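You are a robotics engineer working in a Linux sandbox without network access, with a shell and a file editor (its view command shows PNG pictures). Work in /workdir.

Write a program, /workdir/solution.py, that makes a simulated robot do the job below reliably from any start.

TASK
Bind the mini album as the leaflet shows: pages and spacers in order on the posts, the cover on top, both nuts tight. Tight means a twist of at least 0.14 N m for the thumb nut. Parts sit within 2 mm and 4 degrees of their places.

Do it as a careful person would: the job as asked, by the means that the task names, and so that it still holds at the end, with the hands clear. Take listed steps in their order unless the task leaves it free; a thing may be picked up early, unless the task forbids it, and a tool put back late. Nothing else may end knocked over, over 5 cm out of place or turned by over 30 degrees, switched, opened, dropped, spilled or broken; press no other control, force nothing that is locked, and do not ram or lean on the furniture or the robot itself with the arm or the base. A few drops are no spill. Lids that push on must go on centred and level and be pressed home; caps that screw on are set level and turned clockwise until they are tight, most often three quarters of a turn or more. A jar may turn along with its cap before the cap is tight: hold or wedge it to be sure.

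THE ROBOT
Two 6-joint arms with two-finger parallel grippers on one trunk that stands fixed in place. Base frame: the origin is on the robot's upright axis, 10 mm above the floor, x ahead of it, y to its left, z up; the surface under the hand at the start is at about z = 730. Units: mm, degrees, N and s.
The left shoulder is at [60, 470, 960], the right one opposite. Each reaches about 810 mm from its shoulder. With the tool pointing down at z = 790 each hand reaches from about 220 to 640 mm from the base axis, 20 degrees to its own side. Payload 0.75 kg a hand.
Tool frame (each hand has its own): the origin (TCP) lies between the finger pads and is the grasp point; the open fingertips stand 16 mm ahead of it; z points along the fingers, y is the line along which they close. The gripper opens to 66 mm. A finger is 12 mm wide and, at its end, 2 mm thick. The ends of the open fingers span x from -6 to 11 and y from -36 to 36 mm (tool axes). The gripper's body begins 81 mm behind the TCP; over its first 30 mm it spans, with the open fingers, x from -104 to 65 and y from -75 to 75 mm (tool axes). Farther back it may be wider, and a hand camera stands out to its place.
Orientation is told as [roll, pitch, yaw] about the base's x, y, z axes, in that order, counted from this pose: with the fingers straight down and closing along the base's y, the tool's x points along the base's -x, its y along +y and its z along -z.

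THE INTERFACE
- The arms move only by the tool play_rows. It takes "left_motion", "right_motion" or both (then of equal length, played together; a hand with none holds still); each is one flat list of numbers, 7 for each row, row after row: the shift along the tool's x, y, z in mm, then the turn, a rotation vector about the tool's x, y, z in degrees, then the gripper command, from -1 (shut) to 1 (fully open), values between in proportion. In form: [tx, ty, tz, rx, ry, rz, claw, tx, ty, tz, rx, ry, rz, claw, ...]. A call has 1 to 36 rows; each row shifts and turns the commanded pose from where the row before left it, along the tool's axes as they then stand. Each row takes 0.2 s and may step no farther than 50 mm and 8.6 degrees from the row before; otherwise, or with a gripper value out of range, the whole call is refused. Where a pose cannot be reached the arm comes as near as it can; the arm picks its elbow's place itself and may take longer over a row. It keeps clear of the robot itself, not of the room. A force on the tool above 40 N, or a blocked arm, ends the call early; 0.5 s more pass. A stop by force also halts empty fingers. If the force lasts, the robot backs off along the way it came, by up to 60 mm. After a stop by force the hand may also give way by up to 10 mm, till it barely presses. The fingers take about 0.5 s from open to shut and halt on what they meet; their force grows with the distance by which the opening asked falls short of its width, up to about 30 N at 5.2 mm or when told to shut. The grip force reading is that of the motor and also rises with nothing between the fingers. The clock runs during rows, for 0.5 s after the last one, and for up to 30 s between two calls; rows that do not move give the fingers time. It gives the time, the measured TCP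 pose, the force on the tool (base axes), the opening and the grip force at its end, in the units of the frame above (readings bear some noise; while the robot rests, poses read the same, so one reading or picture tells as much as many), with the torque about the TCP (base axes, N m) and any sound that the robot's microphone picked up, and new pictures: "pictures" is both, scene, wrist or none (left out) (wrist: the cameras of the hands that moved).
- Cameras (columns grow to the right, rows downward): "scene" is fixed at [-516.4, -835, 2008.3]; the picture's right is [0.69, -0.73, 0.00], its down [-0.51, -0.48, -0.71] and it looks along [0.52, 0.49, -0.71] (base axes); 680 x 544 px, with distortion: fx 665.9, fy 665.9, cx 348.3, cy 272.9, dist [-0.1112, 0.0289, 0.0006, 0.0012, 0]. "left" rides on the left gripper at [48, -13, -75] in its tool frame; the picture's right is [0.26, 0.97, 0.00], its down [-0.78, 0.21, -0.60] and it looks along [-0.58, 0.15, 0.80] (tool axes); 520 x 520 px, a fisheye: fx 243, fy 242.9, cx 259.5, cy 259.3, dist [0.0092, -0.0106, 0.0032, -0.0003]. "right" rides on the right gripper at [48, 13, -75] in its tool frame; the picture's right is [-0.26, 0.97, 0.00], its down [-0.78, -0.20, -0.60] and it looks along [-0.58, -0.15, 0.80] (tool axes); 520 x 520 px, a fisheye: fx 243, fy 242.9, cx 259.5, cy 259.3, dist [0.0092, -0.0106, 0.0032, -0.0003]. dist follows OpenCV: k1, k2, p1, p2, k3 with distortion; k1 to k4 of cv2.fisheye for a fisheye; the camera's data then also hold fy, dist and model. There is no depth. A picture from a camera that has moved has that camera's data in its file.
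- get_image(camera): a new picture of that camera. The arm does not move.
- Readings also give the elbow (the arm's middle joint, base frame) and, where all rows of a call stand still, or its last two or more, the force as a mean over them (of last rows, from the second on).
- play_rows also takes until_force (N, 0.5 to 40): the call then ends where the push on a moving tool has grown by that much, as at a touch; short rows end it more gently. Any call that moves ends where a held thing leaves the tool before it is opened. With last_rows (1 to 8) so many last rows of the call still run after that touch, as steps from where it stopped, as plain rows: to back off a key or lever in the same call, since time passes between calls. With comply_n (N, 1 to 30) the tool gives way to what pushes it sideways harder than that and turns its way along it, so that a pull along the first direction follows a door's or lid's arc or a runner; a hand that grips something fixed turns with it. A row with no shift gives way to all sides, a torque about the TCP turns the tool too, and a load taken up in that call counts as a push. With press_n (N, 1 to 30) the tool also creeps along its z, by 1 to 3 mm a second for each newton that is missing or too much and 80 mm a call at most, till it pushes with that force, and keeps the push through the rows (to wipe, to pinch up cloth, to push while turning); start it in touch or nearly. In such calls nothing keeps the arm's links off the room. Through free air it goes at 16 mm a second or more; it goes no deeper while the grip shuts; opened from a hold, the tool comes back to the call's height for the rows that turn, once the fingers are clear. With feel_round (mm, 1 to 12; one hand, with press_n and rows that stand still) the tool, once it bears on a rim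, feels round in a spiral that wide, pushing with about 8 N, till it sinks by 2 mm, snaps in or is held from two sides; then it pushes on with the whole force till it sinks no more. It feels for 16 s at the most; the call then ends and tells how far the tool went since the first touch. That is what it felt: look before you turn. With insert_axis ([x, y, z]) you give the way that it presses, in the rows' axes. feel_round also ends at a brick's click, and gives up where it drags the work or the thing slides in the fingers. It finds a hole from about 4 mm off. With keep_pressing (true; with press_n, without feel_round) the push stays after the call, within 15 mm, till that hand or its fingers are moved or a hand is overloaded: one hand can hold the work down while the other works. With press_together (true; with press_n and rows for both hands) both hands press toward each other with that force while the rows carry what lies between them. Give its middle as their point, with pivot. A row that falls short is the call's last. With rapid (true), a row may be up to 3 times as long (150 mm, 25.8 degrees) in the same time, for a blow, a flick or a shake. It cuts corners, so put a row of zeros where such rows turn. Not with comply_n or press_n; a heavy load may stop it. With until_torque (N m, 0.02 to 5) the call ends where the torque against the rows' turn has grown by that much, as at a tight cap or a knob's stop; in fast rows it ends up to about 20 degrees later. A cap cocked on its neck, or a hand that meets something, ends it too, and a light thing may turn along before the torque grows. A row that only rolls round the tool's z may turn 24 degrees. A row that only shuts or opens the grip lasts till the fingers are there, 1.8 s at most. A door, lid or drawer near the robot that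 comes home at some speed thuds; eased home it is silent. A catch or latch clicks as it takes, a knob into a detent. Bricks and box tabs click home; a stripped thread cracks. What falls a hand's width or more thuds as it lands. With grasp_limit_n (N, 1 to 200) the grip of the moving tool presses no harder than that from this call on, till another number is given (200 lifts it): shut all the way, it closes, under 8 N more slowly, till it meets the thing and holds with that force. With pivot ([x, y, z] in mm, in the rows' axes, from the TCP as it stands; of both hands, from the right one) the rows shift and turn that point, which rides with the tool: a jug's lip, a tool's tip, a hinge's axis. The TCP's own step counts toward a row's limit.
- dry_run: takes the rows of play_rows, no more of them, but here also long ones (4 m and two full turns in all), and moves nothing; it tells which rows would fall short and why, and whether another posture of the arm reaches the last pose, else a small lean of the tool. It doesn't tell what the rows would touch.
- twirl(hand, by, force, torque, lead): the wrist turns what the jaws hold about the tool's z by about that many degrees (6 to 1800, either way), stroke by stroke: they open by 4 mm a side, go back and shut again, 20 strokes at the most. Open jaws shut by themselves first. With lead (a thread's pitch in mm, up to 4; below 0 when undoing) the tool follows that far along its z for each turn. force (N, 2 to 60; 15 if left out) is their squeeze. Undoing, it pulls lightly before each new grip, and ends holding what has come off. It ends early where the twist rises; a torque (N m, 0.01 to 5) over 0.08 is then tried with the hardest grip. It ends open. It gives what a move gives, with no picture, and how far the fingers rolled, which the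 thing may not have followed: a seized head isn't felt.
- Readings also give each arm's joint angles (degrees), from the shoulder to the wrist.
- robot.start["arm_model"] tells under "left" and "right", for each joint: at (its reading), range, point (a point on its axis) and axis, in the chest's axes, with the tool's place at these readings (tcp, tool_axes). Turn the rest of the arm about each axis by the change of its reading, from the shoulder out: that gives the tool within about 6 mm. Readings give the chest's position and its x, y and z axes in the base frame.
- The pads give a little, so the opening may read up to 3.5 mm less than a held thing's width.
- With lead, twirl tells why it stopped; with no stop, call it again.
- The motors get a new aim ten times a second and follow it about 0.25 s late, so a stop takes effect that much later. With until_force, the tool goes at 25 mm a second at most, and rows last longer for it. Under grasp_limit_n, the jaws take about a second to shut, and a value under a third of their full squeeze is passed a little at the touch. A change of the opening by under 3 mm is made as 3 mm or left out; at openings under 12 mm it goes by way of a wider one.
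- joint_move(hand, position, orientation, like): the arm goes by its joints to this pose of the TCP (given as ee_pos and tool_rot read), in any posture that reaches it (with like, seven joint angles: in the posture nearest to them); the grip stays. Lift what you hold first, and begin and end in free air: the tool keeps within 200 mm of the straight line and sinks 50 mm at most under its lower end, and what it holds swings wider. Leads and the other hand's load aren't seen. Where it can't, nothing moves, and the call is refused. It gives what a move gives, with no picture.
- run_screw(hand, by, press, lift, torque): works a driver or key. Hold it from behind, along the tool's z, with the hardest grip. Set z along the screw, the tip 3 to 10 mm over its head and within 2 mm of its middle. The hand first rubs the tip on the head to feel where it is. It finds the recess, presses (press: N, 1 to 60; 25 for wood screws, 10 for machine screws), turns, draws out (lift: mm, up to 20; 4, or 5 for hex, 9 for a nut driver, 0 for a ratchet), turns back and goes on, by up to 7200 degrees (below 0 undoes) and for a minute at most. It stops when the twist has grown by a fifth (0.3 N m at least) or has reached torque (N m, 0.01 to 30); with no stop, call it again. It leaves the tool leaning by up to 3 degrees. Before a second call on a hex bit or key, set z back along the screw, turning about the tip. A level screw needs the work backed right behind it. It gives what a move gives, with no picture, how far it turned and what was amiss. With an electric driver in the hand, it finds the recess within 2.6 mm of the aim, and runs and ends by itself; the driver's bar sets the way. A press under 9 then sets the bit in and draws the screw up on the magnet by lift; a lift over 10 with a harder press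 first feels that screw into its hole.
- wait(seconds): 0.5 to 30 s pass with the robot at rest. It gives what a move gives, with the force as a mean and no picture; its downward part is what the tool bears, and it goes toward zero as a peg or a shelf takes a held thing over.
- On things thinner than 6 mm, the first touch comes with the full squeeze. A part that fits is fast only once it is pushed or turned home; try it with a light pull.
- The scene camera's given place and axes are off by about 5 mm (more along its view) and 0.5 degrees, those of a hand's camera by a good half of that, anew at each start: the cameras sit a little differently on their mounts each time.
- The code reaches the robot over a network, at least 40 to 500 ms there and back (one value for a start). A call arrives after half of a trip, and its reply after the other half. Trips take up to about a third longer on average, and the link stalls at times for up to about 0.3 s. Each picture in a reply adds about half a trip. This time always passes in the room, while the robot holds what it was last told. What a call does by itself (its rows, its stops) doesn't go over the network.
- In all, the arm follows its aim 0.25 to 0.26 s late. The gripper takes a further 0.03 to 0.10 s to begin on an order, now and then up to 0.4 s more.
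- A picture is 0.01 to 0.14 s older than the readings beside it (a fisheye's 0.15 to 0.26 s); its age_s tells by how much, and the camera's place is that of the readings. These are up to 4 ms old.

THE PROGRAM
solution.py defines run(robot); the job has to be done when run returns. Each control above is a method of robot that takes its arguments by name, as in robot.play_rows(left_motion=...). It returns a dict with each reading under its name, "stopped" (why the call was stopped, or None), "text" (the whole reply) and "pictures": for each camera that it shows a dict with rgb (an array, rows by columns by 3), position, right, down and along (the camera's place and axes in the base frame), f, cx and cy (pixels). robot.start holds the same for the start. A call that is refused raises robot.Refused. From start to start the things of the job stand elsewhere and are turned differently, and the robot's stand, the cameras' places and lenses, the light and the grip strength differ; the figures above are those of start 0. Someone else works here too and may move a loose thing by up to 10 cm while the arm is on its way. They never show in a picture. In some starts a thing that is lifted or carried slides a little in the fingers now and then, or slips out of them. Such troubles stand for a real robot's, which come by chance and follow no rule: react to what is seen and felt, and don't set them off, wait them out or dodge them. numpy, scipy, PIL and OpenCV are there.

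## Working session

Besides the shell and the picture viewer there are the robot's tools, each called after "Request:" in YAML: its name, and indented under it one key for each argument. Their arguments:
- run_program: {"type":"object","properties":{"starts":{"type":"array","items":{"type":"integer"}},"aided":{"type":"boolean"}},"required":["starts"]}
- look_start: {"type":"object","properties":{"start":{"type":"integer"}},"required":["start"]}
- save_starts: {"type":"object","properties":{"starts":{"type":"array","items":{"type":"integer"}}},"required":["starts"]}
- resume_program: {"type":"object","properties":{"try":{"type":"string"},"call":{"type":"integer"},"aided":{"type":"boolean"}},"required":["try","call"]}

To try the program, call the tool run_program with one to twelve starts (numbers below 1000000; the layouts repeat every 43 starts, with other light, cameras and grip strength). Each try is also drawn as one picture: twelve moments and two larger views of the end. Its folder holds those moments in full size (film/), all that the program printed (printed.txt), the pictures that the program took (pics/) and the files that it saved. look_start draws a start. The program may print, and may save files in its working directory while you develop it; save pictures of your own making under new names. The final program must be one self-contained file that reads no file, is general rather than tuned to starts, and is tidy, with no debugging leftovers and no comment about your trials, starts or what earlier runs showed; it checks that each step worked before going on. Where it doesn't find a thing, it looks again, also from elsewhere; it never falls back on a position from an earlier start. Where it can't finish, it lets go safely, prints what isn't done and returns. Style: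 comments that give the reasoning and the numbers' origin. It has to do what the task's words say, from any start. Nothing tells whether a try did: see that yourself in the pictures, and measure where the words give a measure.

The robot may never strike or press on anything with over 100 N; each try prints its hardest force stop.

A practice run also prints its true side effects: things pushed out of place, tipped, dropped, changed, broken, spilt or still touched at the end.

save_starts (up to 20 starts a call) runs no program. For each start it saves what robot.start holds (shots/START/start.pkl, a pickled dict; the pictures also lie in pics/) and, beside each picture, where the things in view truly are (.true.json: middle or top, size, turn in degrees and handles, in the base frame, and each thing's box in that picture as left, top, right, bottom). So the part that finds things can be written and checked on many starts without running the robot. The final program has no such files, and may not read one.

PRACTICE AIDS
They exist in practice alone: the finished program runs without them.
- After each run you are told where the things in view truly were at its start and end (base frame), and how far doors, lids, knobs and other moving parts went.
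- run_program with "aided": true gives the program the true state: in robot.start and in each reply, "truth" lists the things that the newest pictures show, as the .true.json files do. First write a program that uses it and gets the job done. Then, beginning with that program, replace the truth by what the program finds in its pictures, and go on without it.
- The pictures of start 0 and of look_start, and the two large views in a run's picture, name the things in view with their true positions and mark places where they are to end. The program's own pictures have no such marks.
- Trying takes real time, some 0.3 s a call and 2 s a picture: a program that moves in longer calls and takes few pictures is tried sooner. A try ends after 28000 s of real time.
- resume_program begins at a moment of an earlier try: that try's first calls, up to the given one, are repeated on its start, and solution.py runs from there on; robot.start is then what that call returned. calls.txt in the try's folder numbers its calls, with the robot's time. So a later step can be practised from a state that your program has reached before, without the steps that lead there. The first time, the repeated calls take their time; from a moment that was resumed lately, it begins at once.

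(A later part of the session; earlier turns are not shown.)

```bash
cd /workdir && cat src/e_arm.py
```

```text
# ---------------------------------------------------------------- the arms

class Trouble(Exception):
    """A step did not work."""


# The tip frame lies between the fingertips, 16 mm ahead of the TCP.  Its z runs back up the
# fingers, the fingers close along its y, and the camera is on its -x side.
TIP = pose(0, 0, 16) @ rot_y(180)
MOUNT = {"left": from_six([48, -13, -75, -31.09, -23.88, 72.46]),
         "right": from_six([48, 13, -75, -25.82, -33.42, 100.78])}
# Links, from the arm model and the readings: shoulder to elbow, elbow to wrist, wrist to TCP.
UPPER_ARM, FOREARM, HAND = (59.55, 0.0, 300.0), 300.0, 199.75
LOWEST = np.array([-170, -100, 14, -170, 12, -168.0])      # joint ranges less a margin, and short of
HIGHEST = np.array([170, 66.5, 165, 170, 122, 168.0])      # a straight elbow or wrist
STIFFNESS = np.repeat([4.5, 2.2], 3)                       # N m for a degree that a joint is held back
BACKLASH = 0.07                                            # degrees either way, motor to link
CLEAR_HEIGHT = 55.0                                        # fingertips over the mat; nuts on the album reach 35
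SWING_HEIGHT = 105.0                                       # a long part that is turned must clear the deck
PARKED = {"left": (350, 390, 960, -45), "right": (350, -390, 960, 45)}     # x, y, z, yaw (base frame)


def lift_for(tip):
    """How far a hand has to rise to travel.  Leaning by over 25 degrees, its camera hangs low."""
    return max(0, CLEAR_HEIGHT + 80 * max(0, tip[2, 0] - 0.42) - tip[2, 3])


class Arm:
    """One arm, steered in the mat frame.

    The readings come from the motors and are some degrees off, so every picture in which the mat
    is found refines a model of these errors (a Kalman filter); what the model leaves unexplained
    in the newest picture is kept as `anchor` for the moves that follow it.
    """

    def __init__(self, robot, hand):
        self.robot, self.hand, self.side = robot, hand, 1 if hand == "left" else -1
        self.shoulder = np.array([60.0, 470.0 * self.side, 960.0])
        self.camera = inv(MOUNT[hand]) @ TIP
        self.mat, self.anchor = np.eye(4), np.eye(4)
        # Errors: the mat's pose (6), joint zeros (6), sag (3), backlash (1), camera mount (6).
        self.errors = np.zeros(22)
        self.doubt = np.diag(np.square([40, 40, 25, 0.05, 0.05, 6, 1, 0.6, 1, 2.5, 2, 3,
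                                        0.3, 0.8, 0.3, 0.5, 0.5, 0.5, 0.5, 0.2, 0.2, 0.2]))
        self.claw, self.q, self.slack = 1.0, None, np.zeros(6)
        self.read(robot.start)
        self.asked, self.gain = self.q.copy(), 0.7          # the joint angles that the motors aim for
        self.trail = np.zeros((2, 6))
        self.held = self.in_hand = self.held_gap = self.taken_at = None
        self.other, self.parked = None, False
        self.failures = []                                  # poses at which it was stopped or missed its grasp

    # ---- kinematics

    def links(self, q):
        """Base-frame poses of the six joints (each turning about its own axis) and of the tip."""
        s, m, out = -self.side, pose(*self.shoulder), []
        for step in (rot_z(s * q[0]), rot_y(q[1]), pose(*UPPER_ARM, turn=(0, q[2], 0)),
                     pose(0, 0, FOREARM, (0, 0, s * q[3])), rot_y(q[4]), rot_z(s * q[5]),
                     pose(0, 0, HAND) @ TIP):
            m = m @ step
            out.append(m)
        return out

    def chain(self, q):
        return self.links(q)[-1]

    def jacobian(self, q):
        """The tip's shift (mm) and turn (degrees) in its own axes for a degree of each joint."""
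        *joints, tip = self.links(q)
        axes = np.array([m[:3, 1] if k in (1, 2, 4) else -self.side * m[:3, 2] for k, m in enumerate(joints)])
        levers = tip[:3, 3] - np.array([m[:3, 3] for m in joints])
        return np.vstack([(np.radians(np.cross(axes, levers)) @ tip[:3, :3]).T, (axes @ tip[:3, :3]).T])

    def unchain(self, tip):
        """Joint angles for a base-frame pose of the tip, elbow up (straight where it's too far)."""
        tool, s, upper = tip @ inv(TIP), -self.side, norm(UPPER_ARM)
        w = tool[:3, 3] - HAND * tool[:3, 2] - self.shoulder
        bend = np.arccos(np.clip((w @ w - upper ** 2 - FOREARM ** 2) / (2 * upper * FOREARM), -1, 1))
        lean = np.arctan2(norm(w[:2]), w[2]) - np.arctan2(FOREARM * np.sin(bend), upper + FOREARM * np.cos(bend))
        crank = np.arctan2(UPPER_ARM[0], UPPER_ARM[2])
        swing, lean, bend = np.degrees([np.arctan2(w[1], w[0]), lean - crank, bend + crank])
        r = rot_y(-lean - bend) @ rot_z(-swing) @ tool
        wrist = np.degrees([s * np.arctan2(r[1, 2], r[0, 2]), np.arccos(np.clip(r[2, 2], -1, 1)),
                            s * np.arctan2(r[2, 1], -r[2, 0])])
        return np.r_[s * swing, lean, bend, wrist]

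    @staticmethod
    def loads(q):
        """Gravity's moments on shoulder, elbow and wrist, each about 1 with the arm stretched out."""
        a, b, c = np.sin(np.radians([q[1] + 11, q[1] + q[2], q[1] + q[2] + q[4]]))
        return a + 0.6 * b + 0.15 * c, b + 0.25 * c, c

    def bending(self, q, slack):
        """The matrix that takes errors[6:16] to the links' angles less the motors'."""
        return np.c_[np.eye(6), np.eye(6)[:, [1, 2, 4]] * self.loads(q), slack]

    def modelled(self, q, slack):
        true = q + slack + self.bending(q, slack) @ self.errors[6:16]
        return inv(self.mat @ from_six(self.errors[:6])) @ self.chain(true) @ from_six(self.errors[16:])

    @property
    def tip(self):
        """Where the tip frame is now."""
        return self.modelled(self.q, self.slack) @ self.anchor

    def joints_for(self, tip):
        base = self.mat @ from_six(self.errors[:6]) @ tip @ inv(from_six(self.errors[16:]) @ self.anchor)
        true = self.unchain(base)
        return true - self.bending(true, np.zeros(6)) @ self.errors[6:16]

    def room(self, tip):
        """Degrees left to the nearest joint limit at a pose; below zero it is out of reach."""
        q = self.joints_for(tip)
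        return min((q - LOWEST).min(), (HIGHEST - q).min())

    def drawn_in(self, tip):
        """A pose on the way, moved toward the shoulder if it is too far out."""
        out = rot_z(self.bearing(tip[:3, 3]))[:3, 0]
        return next((m for pull in range(0, 90, 10) for m in [pose(*-pull * out) @ tip] if self.room(m) > -1), tip)

    def from_base(self, m):
        return inv(self.mat @ from_six(self.errors[:6])) @ m

    def bearing(self, point):
        """The direction from the shoulder to a point."""
        x, y = point[:2] - self.from_base(pose(*self.shoulder))[:2, 3]
        return np.degrees(np.arctan2(y, x))

    def stretch(self, points):
        """The distance from the shoulder to points, seen from above."""
        return norm(points[..., :2] - self.from_base(pose(*self.shoulder))[:2, 3], axis=-1)

    # ---- readings and pictures

    def read(self, reply):
        """Take in a reply.  The joint angles come in steps of 0.1, so the TCP's pose refines them."""
        self.reply, h = reply, self.hand
        q = np.delete(np.array(reply[h + "_joint angles"], float), 2)
        roll, pitch, yaw = reply[h + "_tool_rot"]
        tip = pose(*reply[h + "_ee_pos"]) @ rot_z(yaw) @ rot_y(pitch) @ rot_x(roll) @ pose(0, 0, -16)
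        weight = 1 / np.repeat([0.15, 0.05], 3)
        rows = self.jacobian(q) * weight[:, None]
        q += np.linalg.solve(rows.T @ rows + np.eye(6) / 0.03 ** 2,
                             rows.T @ (to_six(inv(self.chain(q)) @ tip) * weight))
        if self.q is not None:
            turned_by = np.where(abs(q - self.q) > 0.05, q - self.q, 0)
            self.slack = np.clip(self.slack - turned_by, -BACKLASH, BACKLASH)
        self.q, self.gap = q, reply[h + "_finger_gap"]

    def picture(self):
        if self.hand not in self.reply["pictures"]:
            self.play([], picture=True)
        view = View(self.reply["pictures"][self.hand], self.gap, self.camera)
        self.reply = dict(self.reply, pictures={})
        return view

    def learn(self, tip):
        """Refine the model from a pose of the tip that a picture gave."""
        prior, noise = self.errors.copy(), np.diag(np.repeat([0.5, 0.12], 3) ** 2)
        for first in (True, False, False):
            guess = self.modelled(self.q, self.slack)
            r, p = guess[:3, :3], guess[:3, 3]
            by_mat = -np.block([[r.T, np.radians(r.T @ np.cross(np.eye(3), p).T)], [0 * r, r.T]])
            slope = np.c_[by_mat, self.jacobian(self.q) @ self.bending(self.q, self.slack), np.eye(6)]
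            miss = to_six(inv(guess) @ tip)
            if first and miss @ inv(slope @ self.doubt @ slope.T + noise) @ miss > 7 ** 2:
                for arm in (self, self.other):                  # the mat is light: a fingertip has dragged it
                    arm.doubt[[0, 1, 5], [0, 1, 5]] += np.square([8, 8, 1])
            gain = self.doubt @ slope.T @ inv(slope @ self.doubt @ slope.T + noise)
            self.errors = prior + gain @ (miss + slope @ (self.errors - prior))
        self.doubt -= gain @ slope @ self.doubt
        self.anchor = inv(self.modelled(self.q, self.slack)) @ tip

    def look(self, hidden=()):
        """A picture with the mat found in it.  `hidden`: corners of the things that cover the mat."""
        view = self.picture()
        guess, pivot = self.camera @ inv(self.tip), self.tip[:3, 3]
        bare = view.masked(guess, hidden)
        fit = Fit(bare, guess, MAT_SHAPE, (2, 2, 2, 0.5, 0.5, 0.5), pivot)
        for spread in ((3, 3, 3, 1, 1, 1), (12, 12, 8, 3, 3, 3)):
            if fit.least < 0.65:
                seen = rough_fit(bare, guess, MAT_SHAPE, spread, pivot, reach=4 * spread[0] + 4)
                fit = max(fit, Fit(bare, seen, MAT_SHAPE, spread, pivot), key=lambda f: f.count)
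        view.placed = fit.least > 0.45 and fit.count > 50
        if view.placed:
            self.learn(inv(fit.seen) @ self.camera)
        view.mat = self.camera @ inv(self.tip)
        return view

    # ---- moving

    def friction(self, q):
        """Per joint: how far it sags from its aim, and how far it trails it in either direction."""
        load = self.loads(q)[0]
        return (np.array([0, 0.95 * load - 0.55, 0, 0, 0, 0]),
                np.array([0.15, 0.55 + 0.47 * abs(load), 0.4, 0.2, 0.25, 0.15]))

    def send(self, aims, still=0, picture=False, **options):
        """Play rows that take the motors' aim through these joint angles, then `still` rows of rest."""
        rows, at = [], self.chain(self.asked) @ inv(TIP)
        for aim in aims:
            goal = self.chain(aim) @ inv(TIP)
            whole = to_six(inv(at) @ goal)
            parts = int(max(norm(whole[:3]) / 48, norm(whole[3:]) / 8.4)) + 1
            for left in range(parts, 0, -1):
                step = to_six(inv(at) @ goal) / left
                step = np.r_[step[:3].round(1), step[3:].round(2)]      # as the robot takes them
                at = at @ from_six(step)
                rows.append([*step, self.claw])
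            self.asked = np.array(aim)
        self.play(rows + self.rest(still), picture, **options)

    def rest(self, count):
        return [[0.0] * 6 + [self.claw]] * count

    def play(self, rows, picture=False, **options):
        """Play rows.  A picture is a little older than its readings, so a row of rest goes before it."""
        rows, self.parked = rows + self.rest(picture), False
        for k in range(0, len(rows), 36):
            if picture and k + 36 >= len(rows):
                options["pictures"] = "wrist"
            options[self.hand + "_motion"] = np.ravel(rows[k:k + 36]).tolist()
            self.read(self.robot.play_rows(**options))
            self.other.read(self.reply)
            if self.reply["stopped"]:                           # a stop resets the aims of both hands
                self.other.forget_aim()
            if self.reply["stopped"] or any("out of reach" in key for key in self.reply):
                self.forget_aim()
                why = (self.reply["stopped"] or "out of reach").split(";")[0]
                if "torque grew" not in why:
                    self.failures += [self.tip] * ("left the tool" not in why)
                    raise Trouble(f"the {self.hand} arm was stopped ({why})")

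    def forget_aim(self):
        """After the robot has moved by itself its aim is unsure; the next moves will show it."""
        self.asked, self.gain = self.q - self.friction(self.q)[0], 0.7

    def follow(self, path, free=True, **options):
        """Move the joints along a path, each aimed ahead by as much as its friction holds it back."""
        aims, aim, last, way = [], self.asked.copy(), self.q.copy(), np.zeros(6)
        for q in path:
            sag, band = self.friction(q)
            go = (abs(q - last) > 0.05) | ((q - last) * way > 0)
            way[go], last[go] = np.sign(q - last)[go], q[go]
            aim[go] = (q - sag + band * way + np.where(way > 0, *self.trail))[go]
            aims.append(aim.copy())
        self.send(aims, **options)
        if free:                       # what is left over shows how the aim and the friction truly stand
            over = np.clip(self.q - last, -2, 2) * abs(way)
            self.asked += self.gain * over
            self.trail -= 0.2 * np.clip(over, -0.6, 0.6) * [way > 0, way < 0]
            self.gain = max(0.25, self.gain / 2)

    def move(self, *tips, step=35.0, **options):
        """Go through these poses of the tip on straight lines, `step` mm in each row at the most."""
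        path, q, at = [], self.q, self.tip
        for tip in tips:
            if self.room(tip) < -3:
                self.failures.append(tip)
                raise Trouble("a pose is out of reach")
            goal = self.joints_for(tip)
            goal += BACKLASH * np.sign(goal - q - self.slack)
            a, b = self.chain(q), self.chain(goal)
            rows = int(max(norm(tip[:3, 3] - at[:3, 3]) / step, abs(goal - q).max() / 9,
                           norm(to_six(inv(a) @ b)[3:]) / 7.5)) + 1
            for share in np.arange(1, rows) / rows:
                between = self.chain(q + share * (goal - q))
                between[:3, 3] = a[:3, 3] + share * (b[:3, 3] - a[:3, 3])
                path.append(np.clip(self.unchain(between), LOWEST - 2, HIGHEST + 3))
            path.append(goal)
            q, at = goal, tip
        before = path[-2] if len(path) > 1 else self.q      # ease in, or the arm overshoots
        path[-1:] = [q + share * (before - q) for share in (0.35, 0.1, 0)]
        self.follow(path, **options)

    def settle(self, goal, near, tries=4, points=((0, 0, 0),), above=1.5):
        """Nudge the hand till its `points` lie within `near` mm of their places, seen from above.

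        The joints stick and slip by about a millimetre, so this goes by trial.  The wrist takes
        most of a nudge toward or from the shoulder, as it slips the least.  Returns the nudges made.
        """
        for count in range(tries + 1):
            miss = apply(goal, points) - apply(self.tip, points)
            if count == tries or (norm(miss[:, :2], axis=1).max() < near and miss[:, 2].mean() > -above):
                return count
            shift, turn = miss.mean(0), to_six(goal @ inv(self.tip))[3:]
            shift[:2] = 0.7 * shift[:2] + 0.3 * np.clip(shift[:2] / near, -1, 1)
            shift[2] = min(0, 0.7 * shift[2])
            out = rot_z(self.bearing(goal[:3, 3]))[:3, 0]
            turn = turn * [0.3, 0.3, 1] + np.cross(out, UP) * 0.6 * np.degrees(shift @ out / (HAND + 16))
            step = np.linalg.solve(self.jacobian(self.q), (np.array([shift, turn]) @ self.tip[:3, :3]).ravel())
            self.send([self.asked + step / 2, self.asked + step])

    def sink(self, depth, **options):
        """Lower the aim straight down from where it is, which keeps a nudged hand on its line."""
        down = self.chain(self.q)[:3, :3] @ self.tip[2, :3] * -depth
        steps = np.linspace(0, 1, 3 + int(abs(depth) / 2))[1:]
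        self.send([self.unchain(pose(*down * share) @ self.chain(self.asked)) for share in steps], **options)

    def press(self, force):
        """Bear down on what the tip touches.  It doesn't slide if each joint is aimed ahead by what it gives."""
        levers = np.degrees(self.jacobian(self.q)[:3].T @ -self.tip[2, :3]) / 1000
        sag, band = self.friction(self.q)
        aim = self.q - sag + band * np.tanh(levers / 0.2) + force * levers / STIFFNESS
        self.send(np.linspace(self.asked, aim, 5)[1:])

    def dither(self, size, **options):
        """Circle the wrist a few times, by up to `size` degrees (3.8 mm a degree, less its friction)."""
        k = np.arange(1, 15)
        swing = size * np.minimum(0.4 + 0.055 * k, (14 - k) / 2) * np.exp(0.4j * np.pi * k)
        unturn = -np.cos(np.radians(self.q[4]))                 # the forearm's roll also turns the hand
        self.send([self.asked + [0, 0, 0, s.imag, s.real, unturn * s.imag] for s in swing], **options)

    def roll(self, angle, wait=0, **options):
        """Turn the hand clockwise about its axis, after `wait` rows for the fingers."""
        count = int(abs(angle) / 23.9) + 1
        step = round(angle / count, 2)
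        self.asked[5] -= self.side * step * count
        self.play(self.rest(wait) + [[0.0] * 5 + [step, self.claw]] * count, **options)

    @property
    def rolled(self):
        """How far clockwise the hand stands from the middle of its range."""
        return -self.side * self.q[5]

    @property
    def twist(self):
        """The torque with which the upright hand turns clockwise."""
        return self.reply[self.hand + "_ft_torque"][2]

    def grip(self, gap, still=3, **options):
        """Open or shut the fingers to a gap in mm (with no rows of rest: during the next move)."""
        self.claw = float(np.clip(gap / 33 - 1, -1, 1))
        self.send([], still, **options)

    def travel(self, *tips, **options):
        """Go to the first pose over the things on the mat, then through the others."""
        ends = self.tip, tips[0]
        swings = isinstance(self.held, Part) and abs(wrap(yaw_of(ends[1]) - yaw_of(ends[0]))) > 40
        lifts = [SWING_HEIGHT - m[2, 3] if swings else lift_for(m) for m in ends]
        self.move(*[self.drawn_in(raised(m, lift)) for m, lift in zip(ends, lifts) if lift > 1], *tips, **options)

    def park(self):
        x, y, z, yaw = PARKED[self.hand]
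        if not self.parked:
            self.travel(self.from_base(pose(x, y, z) @ rot_z(yaw)), step=48)
        self.parked = True
```

```bash
cd /workdir && cat src/a_geom.py src/b_kit.py
```

```text
from copy import copy
from functools import lru_cache, partial
from itertools import chain

import cv2
import numpy as np
from scipy.ndimage import gaussian_filter1d, map_coordinates
from scipy.optimize import linprog
from scipy.spatial.transform import Rotation

inv, norm = np.linalg.inv, np.linalg.norm
UP = np.array([0.0, 0.0, 1.0])


# ---------------------------------------------------------------- poses (4 x 4; mm, degrees)

def pose(x=0.0, y=0.0, z=0.0, turn=(0.0, 0.0, 0.0)):
    m = np.eye(4)
    m[:3, :3] = cv2.Rodrigues(np.radians(np.asarray(turn, float)))[0]
    m[:3, 3] = x, y, z
    return m


def rot_x(a):
    return pose(turn=(a, 0, 0))


def rot_y(a):
    return pose(turn=(0, a, 0))


def rot_z(a):
    return pose(turn=(0, 0, a))


def from_six(v):
    return pose(*v[:3], turn=v[3:])


def to_six(m):
    return np.r_[m[:3, 3], Rotation.from_matrix(m[:3, :3]).as_rotvec(degrees=True)]


def apply(m, points):
    return np.asarray(points, float) @ m[:3, :3].T + m[:3, 3]


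def yaw_of(m):
    return np.degrees(np.arctan2(m[1, 0], m[0, 0]))


def tilt_of(m):
    return np.degrees(np.arccos(np.clip(m[2, 2], -1, 1)))


def wrap(a):
    return (a + 180) % 360 - 180


def unit(v):
    return v / np.maximum(norm(v, axis=-1, keepdims=True), 1e-9)


def raised(m, height):
    return pose(z=height) @ m


def levelled(m, z):
    return pose(m[0, 3], m[1, 3], z) @ rot_z(yaw_of(m))


def frame(origin, z, y):
    """The pose with this z axis and a y axis as near to the given one as it can be."""
    m, x = pose(*origin), unit(np.cross(y, z))
    m[:3, :3] = np.c_[x, np.cross(z, x), z]
    return m


def box(low, high):
    return np.array([[x, y, z] for x in (low[0], high[0]) for y in (low[1], high[1])
                     for z in (low[2], high[2])], float)


def apart(a, b):
    """The distance between two poses, seen from above."""
    return norm(a[:2, 3] - b[:2, 3])


# ---------------------------------------------------------------- the kit
# Sizes and colours are those of the kit's parts as measured in pictures of them.
# Mat frame: origin in the middle of the mat's top, x to the robot's right, y away from it.
# A part's frame: origin in the middle of its underside, x along it, y toward its holes.

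COLOUR = dict(mat=(95, 129, 118), pad=(176, 192, 191), table=(222, 189, 149),
              blue=(120, 166, 210), yellow=(235, 201, 88), green=(135, 215, 132),
              brown=(167, 130, 86), cream=(228, 214, 188), red=(215, 84, 110),
              white=(235, 232, 215))
MAT_HALF, MAT_THICK, GRID_STEP = np.array([300.0, 165.0]), 9.0, 25.4
PAD_MIDDLE, PAD_HALF, PAD_TOP = np.array([0.0, 60.0]), np.array([100.0, 55.0]), 8.0
LENGTH, THICK = 160.0, 3.0
HOLE_X, HOLE_Y, HOLE_R = 55.0, 18.0, 3.0
POST_R, POST_TOP = 2.15, 30.7
PHOTO_X = (-50.67, 0.0, 50.67)
NUT_R, NUT_WIDTH, NUT_TOP = 10.0, 19.5, 14.0
NUT_PROFILE = ((0.0, 5.8), (3.7, 9.75), (12.5, 9.75), (14.0, 8.8))      # height and radius of its rims

# A shape is an array of edge points.  Its columns: place, direction (the named colour lies to the
# left of it), that colour, the height of the wall under the edge, and the kind of edge.
XYZ, ALONG, RGB, WALL, KIND = slice(0, 3), slice(3, 6), slice(6, 9), 9, 10
VIVID, PALE, LINE, SHINY = range(4)


def edge(a, b, z, colour, wall=0.0, step=4.0, kind=None):
    a, b = np.array(a, float), np.array(b, float)
    n = max(2, int(norm(b - a) / step) + 1)
    if kind is None:
        kind = PALE if colour in ("cream", "white") else VIVID
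    rest = [z, *unit(b - a), 0, *COLOUR[colour], wall, kind]
    return np.c_[np.linspace(a, b, n), np.tile(rest, (n, 1))]


def outline(middle, half, z, colour, wall=0.0, corner=4.0, step=4.0):
    """The four sides of a rectangle, without its corners."""
    (x0, y0), (x1, y1), c = np.subtract(middle, half), np.add(middle, half), corner
    sides = (((x0 + c, y0), (x1 - c, y0)), ((x1, y0 + c), (x1, y1 - c)),
             ((x1 - c, y1), (x0 + c, y1)), ((x0, y1 - c), (x0, y0 + c)))
    return np.vstack([edge(a, b, z, colour, wall, step) for a, b in sides])


def hole_rims(y, colour):
    a = np.radians(np.arange(0, 360, 22.5))
    rest = np.tile([0, *COLOUR[colour], THICK, VIVID], (len(a), 1))
    return np.vstack([np.c_[x + HOLE_R * np.cos(a), y + HOLE_R * np.sin(a), 0 * a + THICK,
                            np.sin(a), -np.cos(a), rest] for x in (-HOLE_X, HOLE_X)])


def moved(m, shape):
    shape = shape.copy()
    shape[:, XYZ], shape[:, ALONG] = apply(m, shape[:, XYZ]), shape[:, ALONG] @ m[:3, :3].T
    return shape


class Part:
    """A cover, page or spacer: how it looks, where the kit keeps it, and where it was last seen."""

    def __init__(self, name, colour, slot, width=50.0, tab=None, photo=0.0):
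        self.name, self.colour, self.width, self.tab = name, colour, width, tab
        self.half = np.array([LENGTH, width]) / 2
        self.hole_y = HOLE_Y if width > 20 else 0.0
        self.holes = np.array([[x, self.hole_y, 0] for x in (-HOLE_X, HOLE_X)])
        self.slot = self.pose = pose(*slot, PAD_TOP)
        self.mark = colour, 0.0, self.half              # the patch that gives it away: colour, y, half size
        self.bodies = [box((*-self.half, 0), (*self.half, THICK + photo))]
        rim = outline((0, 0), self.half, THICK, colour, THICK, 3.0)
        if name == "back cover":
            pieces = [rim]
            self.bodies += [box((x - POST_R, HOLE_Y - POST_R, 0), (x + POST_R, HOLE_Y + POST_R, POST_TOP))
                            for x in (-HOLE_X, HOLE_X)]
        elif name == "front cover":                     # its spine band begins at y = 11
            rim[rim[:, 1] > 11, RGB], rim[rim[:, 1] > 11, KIND] = COLOUR["red"], VIVID
            self.mark = "red", HOLE_Y, (LENGTH / 2, 7)
            pieces = [rim, edge((-78, 11), (78, 11), THICK, "red"), hole_rims(HOLE_Y, "red")]
        elif tab is None:
            pieces = [rim, hole_rims(0.0, colour)]
        else:                                           # a 40 x 7 tab and three 40 x 27 photos
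            pieces = [rim[(rim[:, 1] > -24.9) | (abs(rim[:, 0] - tab) > 22)],
                      edge((tab - 16, -32), (tab + 16, -32), THICK, colour, THICK),
                      hole_rims(HOLE_Y, colour)]
            pieces += [outline((x, -7.5), (20, 13.5), THICK + photo, "white", photo, 2.0)
                       for x in PHOTO_X]
            self.bodies.append(box((tab - 20, -32, 0), (tab + 20, -25, THICK)))
        self.shape = np.vstack(pieces)


class Nut:
    """A thumb nut.  Its frame: origin at the mouth of its hole, z toward its closed top."""

    name, bodies = "thumb nut", [box((-NUT_R, -NUT_R, 0), (NUT_R, NUT_R, NUT_TOP))]

    def __init__(self, middle):
        self.set(middle, UP)
        self.tight = False

    def set(self, middle, axis):
        self.pose = frame(middle - axis * NUT_TOP / 2, axis, np.cross(axis, [0.8, 0.6, 1e-3]))

    @property
    def middle(self):
        return apply(self.pose, UP * NUT_TOP / 2)


def nut_height(tilt):
    """How high a nut's middle is when it rests at a tilt."""
    c, s = np.cos(np.radians(tilt)), abs(np.sin(np.radians(tilt)))
    return max((NUT_TOP / 2 - z) * c + r * s for z, r in NUT_PROFILE)


def corners(things):
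    """The things' bodies where they lie."""
    return [apply(thing.pose, body) for thing in things for body in thing.bodies]


def post_outlines(eye, foot):
    """The silhouettes of the back cover's posts above the height `foot`, seen from `eye`."""
    rows = []
    for x in (-HOLE_X, HOLE_X):
        away = np.arctan2(HOLE_Y - eye[1], x - eye[0])
        for a in np.radians(np.linspace(-90, 90, 9)):
            c, s = np.cos(away + a), np.sin(away + a)
            place = [x + POST_R * c, HOLE_Y + POST_R * s]
            if abs(a) < 1.5:
                rows.append(place + [POST_TOP - 0.4, -s, c, 0])
            else:
                rows += [place + [z, 0, 0, -np.sign(a)] for z in np.linspace(foot + 1, POST_TOP - 1.5, 12)]
    return np.c_[rows, np.tile([*COLOUR["yellow"], 0, SHINY], (len(rows), 1))]


def kit_parts():
    """The back cover, then the layers in the order that the leaflet shows."""
    return [Part("back cover", "cream", (0, 60)),
            Part("blue page", "blue", (205, 110), tab=PHOTO_X[2], photo=3.0),
            Part("first spacer", "brown", (205, -60), width=14.0),
            Part("yellow page", "yellow", (-205, 20), tab=PHOTO_X[1], photo=3.0),
            Part("second spacer", "brown", (-205, -60), width=14.0),
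            Part("green page", "green", (-205, 110), tab=PHOTO_X[0]),
            Part("front cover", "cream", (205, 20))]


def grid_lines():
    """The mat's printed grid, at three points for each square, none of them at a crossing."""
    third = GRID_STEP / 3
    x, y = 33.5 * third, 18.5 * third
    ends = [((GRID_STEP * i, -y), (GRID_STEP * i, y)) for i in range(-11, 12)]
    ends += [((-x, GRID_STEP * i), (x, GRID_STEP * i)) for i in range(-6, 7)]
    lines = np.vstack([edge(a, b, 0, "mat", 0, third - 1e-6, LINE) for a, b in ends])
    return lines[(abs(lines[:, :2] - PAD_MIDDLE) > PAD_HALF + 6).any(1)]


MAT_RIMS = np.vstack([outline((0, 0), MAT_HALF, 0, "mat", MAT_THICK, 12, 8),
                      outline(PAD_MIDDLE, PAD_HALF, PAD_TOP, "pad", PAD_TOP, 7, 6)])
MAT_SHAPE = np.vstack([MAT_RIMS, grid_lines()])
KIT_SHAPE = np.vstack([MAT_RIMS] + [moved(p.slot, p.shape) for p in kit_parts()])
```

```bash
cd /workdir && cat src/c_vision.py
```

```text
# ---------------------------------------------------------------- pictures and edge fitting

# One finger's outline as the hand camera sees it, in the tip frame (see Arm) with its pad at y = 0,
# and two boxes' worth of points that cover the finger and its knuckle.
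FINGER_OUTLINE = np.array([[-16.3, 20.8, 42.7], [-7.8, 0.5, -1.3], [1.8, 0, 0.2], [23.3, 5.8, 59.7]])
FINGER_BODY = (np.vstack([FINGER_OUTLINE, [[-16.3, 2, 42.7], [23.3, 45, 59.7]]]),
               np.array([[x, y, z] for x, z in ((-20, 42), (-29, 45), (-33, 60), (-25, 85), (30, 62))
                         for y in (4, 28)]))


class View:
    """A hand camera's picture.  `hand` and `mat` take the tip and mat frames to the camera's."""

    def __init__(self, picture, gap, hand):
        self.lens = picture
        self.rgb = picture["rgb"].astype(np.float32)
        self.soft = cv2.GaussianBlur(self.rgb, (0, 0), 0.7)
        self.gap, self.hand, self.mat = gap, hand, None
        self.clear = np.zeros(self.rgb.shape[:2], np.uint8)       # where the room can be seen
        cv2.circle(self.clear, (int(picture["cx"]), int(picture["cy"])), 256, 1, -1)
        self.clear[430:] = 0
        for sign in (1, -1):
            for body in FINGER_BODY:
                self.hide(apply(hand, (body + [0, gap / 2, 0]) * [1, sign, 1]))

    def hide(self, body):
        """Mark what lies behind a convex body (its corners in the camera's frame) as not in view."""
        share = np.linspace(0, 1, 7)[:, None, None, None]
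        points = self.project(body[:, None] * share + body[None] * (1 - share))
        cv2.fillConvexPoly(self.clear, cv2.convexHull(points.reshape(-1, 2).astype(np.int32)), 0)

    def masked(self, seen, bodies):
        """A copy of the view in which these bodies, given in the frame `seen`, are hidden as well."""
        view = copy(self)
        view.clear = self.clear.copy()
        for body in bodies:
            view.hide(apply(seen, body))
        return view

    def project(self, points):
        lens, k = self.lens, self.lens["dist"]
        r = np.hypot(points[..., 0], points[..., 1]) + 1e-9
        t = np.arctan2(r, points[..., 2])
        t2 = np.minimum(t * t, 2.5)
        d = t * (1 + t2 * (k[0] + t2 * (k[1] + t2 * (k[2] + t2 * k[3])))) / r
        return np.stack([lens["cx"] + lens["f"] * d * points[..., 0],
                         lens["cy"] + lens["fy"] * d * points[..., 1]], -1)

    def shows(self, pixels):
        ij = np.clip(np.rint(pixels).astype(int), 0, len(self.clear) - 1)
        return self.clear[ij[..., 1], ij[..., 0]] > 0


def sample(image, pixels, mode=cv2.INTER_LINEAR):
    return cv2.remap(image, pixels.astype(np.float32), None, mode, borderMode=cv2.BORDER_REPLICATE)


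def log_colour(rgb):
    """Logarithms of a colour with some grey mixed in, which calms its darkest channel."""
    rgb = np.asarray(rgb, np.float32)
    return np.log(rgb + rgb @ np.full((3, 1), 0.1, np.float32) + 4)


def likeness(rgb, colour):
    """0..1: how well pixels match a colour.

    Exposure scales a colour, shade deepens it, gloss makes it paler, and the cameras' casts are
    about 0.05 in these units.  A channel at the top of its range may truly be higher.
    """
    own, third = log_colour(colour), np.full((3, 1), 1 / 3, np.float32)
    d, full = log_colour(rgb) - own, rgb > 243
    d = np.where(full, np.maximum(d, np.where(full, d.max(-1)[..., None], d).min(-1)[..., None]), d)
    light, hue = d @ third, own - own @ third
    more = np.clip(((d * hue) @ third) / ((hue * hue) @ third), -0.3, np.maximum(0.7, -1.3 * light))
    miss = (np.square(d - light - more * hue) @ third) * 3
    return (np.exp(-miss / 0.12 ** 2) * np.clip(np.minimum(light + 1.8, 2.4 - 3 * light) / 0.5, 0, 1))[..., 0]


class Trace:
    """A shape's visible points in a view, and how each moves across its edge with the pose."""

    def __init__(self, view, seen, shape, pivot, masked=True):
        points = apply(seen, shape[:, XYZ])
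        pixels = view.project(points)
        keep = view.shows(pixels) if masked else np.ones(len(shape), bool)
        points, self.pixels, self.shape, self.view = points[keep], pixels[keep], shape[keep], view
        along = view.project(points + 0.1 * self.shape[:, ALONG] @ seen[:3, :3].T) - self.pixels
        self.weight = np.minimum(norm(along, axis=1) * 10, 1)     # far points crowd together
        self.along = unit(along)
        self.normal = np.c_[-self.along[:, 1], self.along[:, 0]]
        shift = np.stack([((view.project(points + 0.1 * seen[:3, k]) - self.pixels)
                           * self.normal).sum(1) * 10 for k in range(3)], 1)
        line = self.shape[:, KIND] == LINE                        # and far lines are too thin to show
        self.weight[line] *= np.minimum(norm(shift[line, :2], axis=1) / 1.2, 1) ** 2
        self.slope = np.c_[shift, np.radians(np.cross(self.shape[:, XYZ] - pivot, shift))]
        self.wall = np.maximum(-shift[:, 2] * self.shape[:, WALL], 0)      # its height in pixels

    def across(self, steps):
        return self.pixels[:, None] + self.normal[:, None] * steps[None, :, None]

    def profiles(self, reach):
        """Colours across each edge in quarter pixels, from reach + 2 inside to as far outside."""
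        steps = np.arange(-reach - 2, reach + 2.01, 0.25)
        rows = [sample(self.view.rgb, self.across(steps) + self.along[:, None] * k, cv2.INTER_CUBIC)
                for k in (-1.5, 0, 1.5)]
        return steps[8:-8], np.maximum(np.mean(rows, 0), 0)


def nudged(seen, step, pivot):
    return seen @ pose(*pivot) @ from_six(step) @ pose(*-pivot)


def peaks(strength, steps, k=None):
    """Each row's highest point: its index, its place between the samples, and its height."""
    k = strength.argmax(1) if k is None else k
    inner = (k > 0) & (k < len(steps) - 1)
    k, i = np.clip(k, 1, len(steps) - 2), np.arange(len(k))
    a, b, c = strength[i, k - 1], strength[i, k], strength[i, k + 1]
    between = np.clip(0.125 * (a - c) / np.minimum(a - 2 * b + c, -1e-6), -0.2, 0.2)
    return k, steps[k] + between, b * inner


def best_shift(score, slope, spread):
    """The pose change that puts most points on high scores (a cross-entropy search)."""
    random, reach = np.random.default_rng(0), score.shape[1] // 2
    mean, cov, rows = np.zeros(6), np.diag(np.square(spread) + 1e-9), np.arange(len(score))
    for turn in range(9):
        tries = random.multivariate_normal(mean, cov, 1200 if turn < 2 else 300)
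        offsets = tries @ slope.T
        blurred = gaussian_filter1d(score, max(0.7, np.median(offsets.std(0)) / 4), 1, mode="constant")
        blurred[:, [0, -1]] = 0
        total = blurred[rows, np.clip(np.rint(offsets).astype(int) + reach, 0, 2 * reach)].sum(1)
        best = tries[np.argsort(-total)[:35]]
        mean, cov = best.mean(0), np.cov(best.T) * 1.3
    return mean


def rough_fit(view, seen, shape, spread, pivot=np.zeros(3), reach=40):
    """Bring a shape to within a pixel or two from as far off as `reach` pixels."""
    trace = Trace(view, seen, shape, pivot)
    if len(trace.pixels) < 12:
        return seen
    rgb = sample(view.soft, trace.across(np.arange(-reach - 2, reach + 3)))
    like, log = likeness(rgb, trace.shape[:, None, RGB]), log_colour(rgb)
    contrast = np.tanh(norm(log[:, 3:-1] - log[:, 1:-3], axis=-1) / 0.3) ** 2
    score = like[:, :-4] * (1 - 0.7 * like[:, 4:] * (trace.shape[:, [KIND]] == VIVID)) * contrast
    grey, line = log.mean(-1), trace.shape[:, KIND] == LINE
    ridge = np.clip((grey[:, 2:-2] - np.maximum(grey[:, :-4], grey[:, 4:])) / 0.04, 0, 1)
    score[line] = (ridge * like[:, :-4] * like[:, 4:])[line]
    return nudged(seen, best_shift(score * trace.weight[:, None], trace.slope, spread), pivot)


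def find_edges(trace, reach):
    """How many pixels outside its expected place each edge point lies, and whether it is there."""
    steps, rgb = trace.profiles(reach)
    grey, line, i = rgb.mean(-1), trace.shape[:, KIND] == LINE, np.arange(len(rgb))
    strength = norm(rgb[:, 11:-5] - rgb[:, 5:-11], axis=-1)
    strength[line] = (grey[:, 8:-8] - (grey[:, 2:-14] + grey[:, 14:-2]) / 2)[line]
    k, offset, height = peaks(gaussian_filter1d(strength, 1, axis=1, mode="nearest"), steps)
    inside, outside = (likeness(rgb[i, j], trace.shape[:, RGB]) > 0.15 for j in (k, k + 16))
    ridge = outside & (height > 1.5) & (abs(grey[i, k] - grey[i, k + 16]) < 2 * height + 2)
    return offset, (inside | (trace.shape[:, KIND] == SHINY)) & np.where(line, ridge, height > 10)


class Fit:
    """A shape's pose in a view to a fraction of a pixel, from a guess that is a few pixels off.

    seen: the pose; share: how much of what should be in view was found; cov: the pose's
    covariance (mm and degrees, about the pivot).  `spread` is how far the guess is trusted.
    """

    def __init__(self, view, seen, shape, spread, pivot=np.zeros(3), reaches=(4, 2.5, 2)):
        self.seen, self.share, self.least, self.count = seen, 0.0, 0.0, 0.0
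        self.cov = np.diag(np.square(spread) + 1e-9)
        trust, total = np.diag(1 / (np.r_[spread, 0.3] ** 2 + 1e-9)), np.zeros(7)
        for reach in reaches:
            trace = Trace(view, self.seen, shape, pivot)
            if len(trace.pixels) < 12:
                return
            offset, there = find_edges(trace, reach)
            # The seventh unknown: bright things look a little larger than they are.
            slope = np.c_[trace.slope, trace.shape[:, KIND] != LINE]
            sure = there * trace.weight * np.where(trace.wall > 0.3, 0.25, 1) / 0.4 ** 2
            step = np.zeros(7)
            for leeway in reach / np.array([2, 3, 4, 4]):
                miss = offset - slope @ step
                foot = np.where(miss > trace.wall / 2, trace.wall, 0)   # a wall's top or its foot
                foot = np.where(trace.wall < 1.5, trace.wall / 3, foot)
                weight = sure / (1 + ((miss - foot) / leeway) ** 2) ** 2
                normal = slope.T @ (slope * weight[:, None]) + trust
                step = np.linalg.solve(normal, slope.T @ (weight * (offset - foot)) - trust @ total)
            total[:6] += step[:6]
            self.seen = nudged(self.seen, step[:6], pivot)
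        self.trace, self.miss = trace, offset - slope @ step
        self.found = there & (self.miss > -0.7) & (self.miss < 0.7 + trace.wall)
        self.count = trace.weight @ self.found
        self.share, self.cov = self.count / trace.weight.sum(), inv(normal)[:6, :6]
        ways = trace.weight * trace.shape[:, ALONG][:, :2].T ** 2
        self.least = ((ways @ self.found + 0.5) / (ways.sum(1) + 1)).min()


def fit_fingers(view, hand):
    """Where the camera sits on the hand, from the black fingers' outline; None if that is unclear."""
    shape = []
    for sign in (1, -1):
        rim = (FINGER_OUTLINE + [0, view.gap / 2, 0]) * [1, sign, 1]
        for a, b, span in zip(rim, rim[1:], ((0.25, 0.93, 16), (0.3, 0.75, 5), (0.08, 0.7, 16))):
            shape += [np.r_[a + s * (b - a), sign * unit(b - a), np.zeros(5)] for s in np.linspace(*span)]
    shape, spread = np.array(shape), np.array([3, 3, 3.5, 0.25, 0.25, 0.25, 0.2])
    total = np.zeros(7)
    for reach in (24, 4, 2, 2):
        trace = Trace(view, hand @ from_six(total[:6]), shape, np.zeros(3), masked=False)
        steps, rgb = trace.profiles(reach)
        grey = rgb.mean(-1)
        rise = gaussian_filter1d(grey[:, 11:-5] - grey[:, 5:-11], 1, axis=1)
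        if reach > 4:
            score = np.clip(rise / 20, 0, 1) * np.clip((75 - grey[:, :-16]) / 30, 0, 1)
            total[:6] = best_shift(score[:, ::4], trace.slope, spread[:6] * [1, 1, 1, 0, 0, 0])
            continue
        k, offset, height = peaks(rise, steps)
        there = (height > 8) & (grey[np.arange(len(k)), k] < 75)
        slope, step = np.c_[trace.slope, np.ones(len(k))], np.zeros(7)
        offset = offset - total[6]
        for leeway in reach / np.array([2, 3, 5, 5]):
            weight = there / (1 + ((offset - slope @ step) / leeway) ** 2) ** 2 / 0.3 ** 2
            step = np.linalg.solve(slope.T @ (slope * weight[:, None]) + np.diag(spread ** -2),
                                   slope.T @ (weight * offset) - total / spread ** 2)
        total += step
    clear = np.mean(there & (abs(offset - slope @ step) < 0.5)) > 0.7
    return total[:6] if clear else None


def flat_view(view, seen, xs, ys, z):
    """The view laid flat onto a level plane: its colours, and where they are in view."""
    x, y = np.meshgrid(xs, ys)
    pixels = view.project(apply(seen, np.stack([x, y, 0 * x + z], -1)))
    return sample(view.soft, pixels), view.shows(pixels)


def turned(image, angle):
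    middle = (np.array(image.shape[1::-1]) - 1) / 2
    return cv2.warpAffine(image, cv2.getRotationMatrix2D(tuple(middle), -angle, 1), image.shape[1::-1])


def best_places(maps, layouts, yaws, count, spacing):
    """Where turned layouts match their maps best: (score, column, row, yaw), `spacing` cells apart."""
    scores = np.array([sum(cv2.filter2D(image.astype(np.float32), -1, turned(layout.astype(np.float32), yaw),
                                        borderType=cv2.BORDER_CONSTANT)
                           for image, layout in zip(maps, layouts)) for yaw in yaws])
    top, places = scores.max(0), []
    for _ in range(count):
        _, score, _, (i, j) = cv2.minMaxLoc(top)
        places.append((score, i, j, yaws[scores[:, j, i].argmax()]))
        cv2.circle(top, (i, j), spacing, -1e9, -1)
    return places


def find_mat(view, base):
    """The mat's fit in a view, with no guess but the table's height (base: base frame to camera)."""
    cell, height = 8.0, 748.0
    xs, ys = np.arange(-100, 1000, cell), np.arange(-700, 700, cell)
    rgb, shown = flat_view(view, base, xs, ys, height)
    place = np.stack(np.meshgrid(*[np.arange(-47, 48) * cell] * 2), -1)

    def patch(middle, half, margin):
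        out = (abs(place - middle) - half).max(-1)
        return (out < 0) * 1.5 - (out < margin) * 0.5

    layout = {"mat": 0.15 * patch((0, 0), MAT_HALF, 40)}
    for part in kit_parts():
        mark = patch(part.slot[:2, 3], part.half, 25)
        layout["mat"][mark > 0] = -0.15
        if part.tab is not None:
            layout[part.colour] = mark
    maps = [likeness(rgb, COLOUR[colour]) * shown for colour in layout]
    bare = MAT_SHAPE[(MAT_SHAPE[:, KIND] != LINE) | (abs(MAT_SHAPE[:, 0]) < 115) | (MAT_SHAPE[:, 1] < -75)]
    fits = []
    for count, shape in ((4, KIT_SHAPE[::2]), (1, MAT_RIMS)):      # with the kit in its slots, or without
        for _, i, j, yaw in best_places(maps[:count], list(layout.values()), range(-150, -29, 6), 2, 5):
            seen = base @ pose(xs[i], ys[j], height) @ rot_z(yaw)
            for spread, reach in (((12, 12, 20, 4, 4, 4), 45), ((6, 6, 8, 1.5, 1.5, 1.5), 20)):
                seen = rough_fit(view, seen, shape, spread, reach=reach)
            seen = Fit(view, seen, shape, (20, 20, 20, 5, 5, 5)).seen
            fits.append(Fit(view, seen, bare, (5, 5, 5, 1, 1, 1), reaches=(2.5, 2)))
    return max(fits, key=lambda fit: fit.share * fit.count)


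def fit_part(view, part, guess, spread):
    """A part's fit from a guess of its pose in the camera's frame and how far off that may be."""
    shape = part.shape
    if part.name == "back cover":
        shape = np.vstack([shape, post_outlines(inv(guess)[:3, 3], THICK)])
    leeway = np.maximum(spread, (3, 3, 0.2, 0.1, 0.1, 2))
    fit = Fit(view, guess, shape, leeway)
    if fit.least < 0.75:
        fit = max(fit, Fit(view, rough_fit(view, guess, part.shape, spread), shape, leeway),
                  key=lambda f: f.count * f.least)
    return fit


def behind(view, points, z):
    """Where the lines of sight through points meet the level z."""
    eye = inv(view.mat)[:3, 3]
    return eye + (points - eye) * (eye[2] - z) / np.maximum(eye[2] - points[..., 2:], 1)


def find_part(view, part, others, lay):
    """The best fit of a part anywhere on or beside the mat, but not where the `others` lie.

    lay(place) gives the poses in which it may lie at about a place.
    """
    cell, height = 3.0, 10.0
    xs, ys = np.arange(-420, 420, cell), np.arange(-230, 240, cell)
    rgb, shown = flat_view(view, view.mat, xs, ys, height)
    colour, middle, half = part.mark
    out = (abs(np.stack(np.meshgrid(*[np.arange(-33, 34) * cell] * 2), -1)) - half).max(-1)
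    on_mat = (abs(xs) < MAT_HALF[0]) & (abs(ys[:, None]) < MAT_HALF[1])
    like = likeness(rgb, COLOUR[colour]) * shown * np.where(on_mat, 1, 0.3)      # the table passes for cream or brown
    for other in others:
        cover = (apply(other.pose, other.bodies[0])[:, :2] - [xs[0], ys[0]]) / cell
        if other.colour == colour:
            cv2.fillConvexPoly(like, cv2.convexHull(np.rint(cover).astype(np.int32)), 0)
    fits = []
    for _, i, j, yaw in best_places([like], [(out < 0) * 1.7 - (out < 10) * 0.7], range(0, 180, 5), 4, 12):
        yaws = sorted((yaw, yaw + 180), key=lambda a: abs(wrap(a - yaw_of(part.pose))))
        spot = np.array([xs[i], ys[j], height])
        for yaw in yaws if part.hole_y else yaws[:1]:                # a spacer looks the same both ways round
            for guess in lay(pose(*spot) @ rot_z(yaw) @ pose(0, -middle)):
                mark = apply(guess, (0, middle, THICK))
                guess = pose(*behind(view, spot, mark[2]) - mark) @ guess
                spread = (5, 5, 2, 2, 1, 3) if tilt_of(guess) < 1 else (5, 5, 4, 8, 3, 4)
                fits.append(fit_part(view, part, view.mat @ guess, spread))
    return max(fits, key=lambda fit: fit.count * fit.share * fit.least)


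def held_part(view, part, guess):
    """A held part's pose in the tip frame.  It may have slid along the pads or swung between them."""
    if inv(view.hand @ guess)[2, 3] < 50:                        # a hand that leans far back sees it edge-on
        return guess
    for spread in ((1.5, 1, 1.5, 2, 3, 1), (8, 1, 4, 3, 12, 1)):
        fit = fit_part(view, part, view.hand @ guess, spread)
        note('  held', fit.share, fit.least, to_six(inv(view.hand @ guess) @ fit.seen))
        if fit.share > 0.55 and fit.least > 0.4:
            return inv(view.hand) @ fit.seen
    raise Trouble(f"the {part.name} is not seen in the fingers")
```

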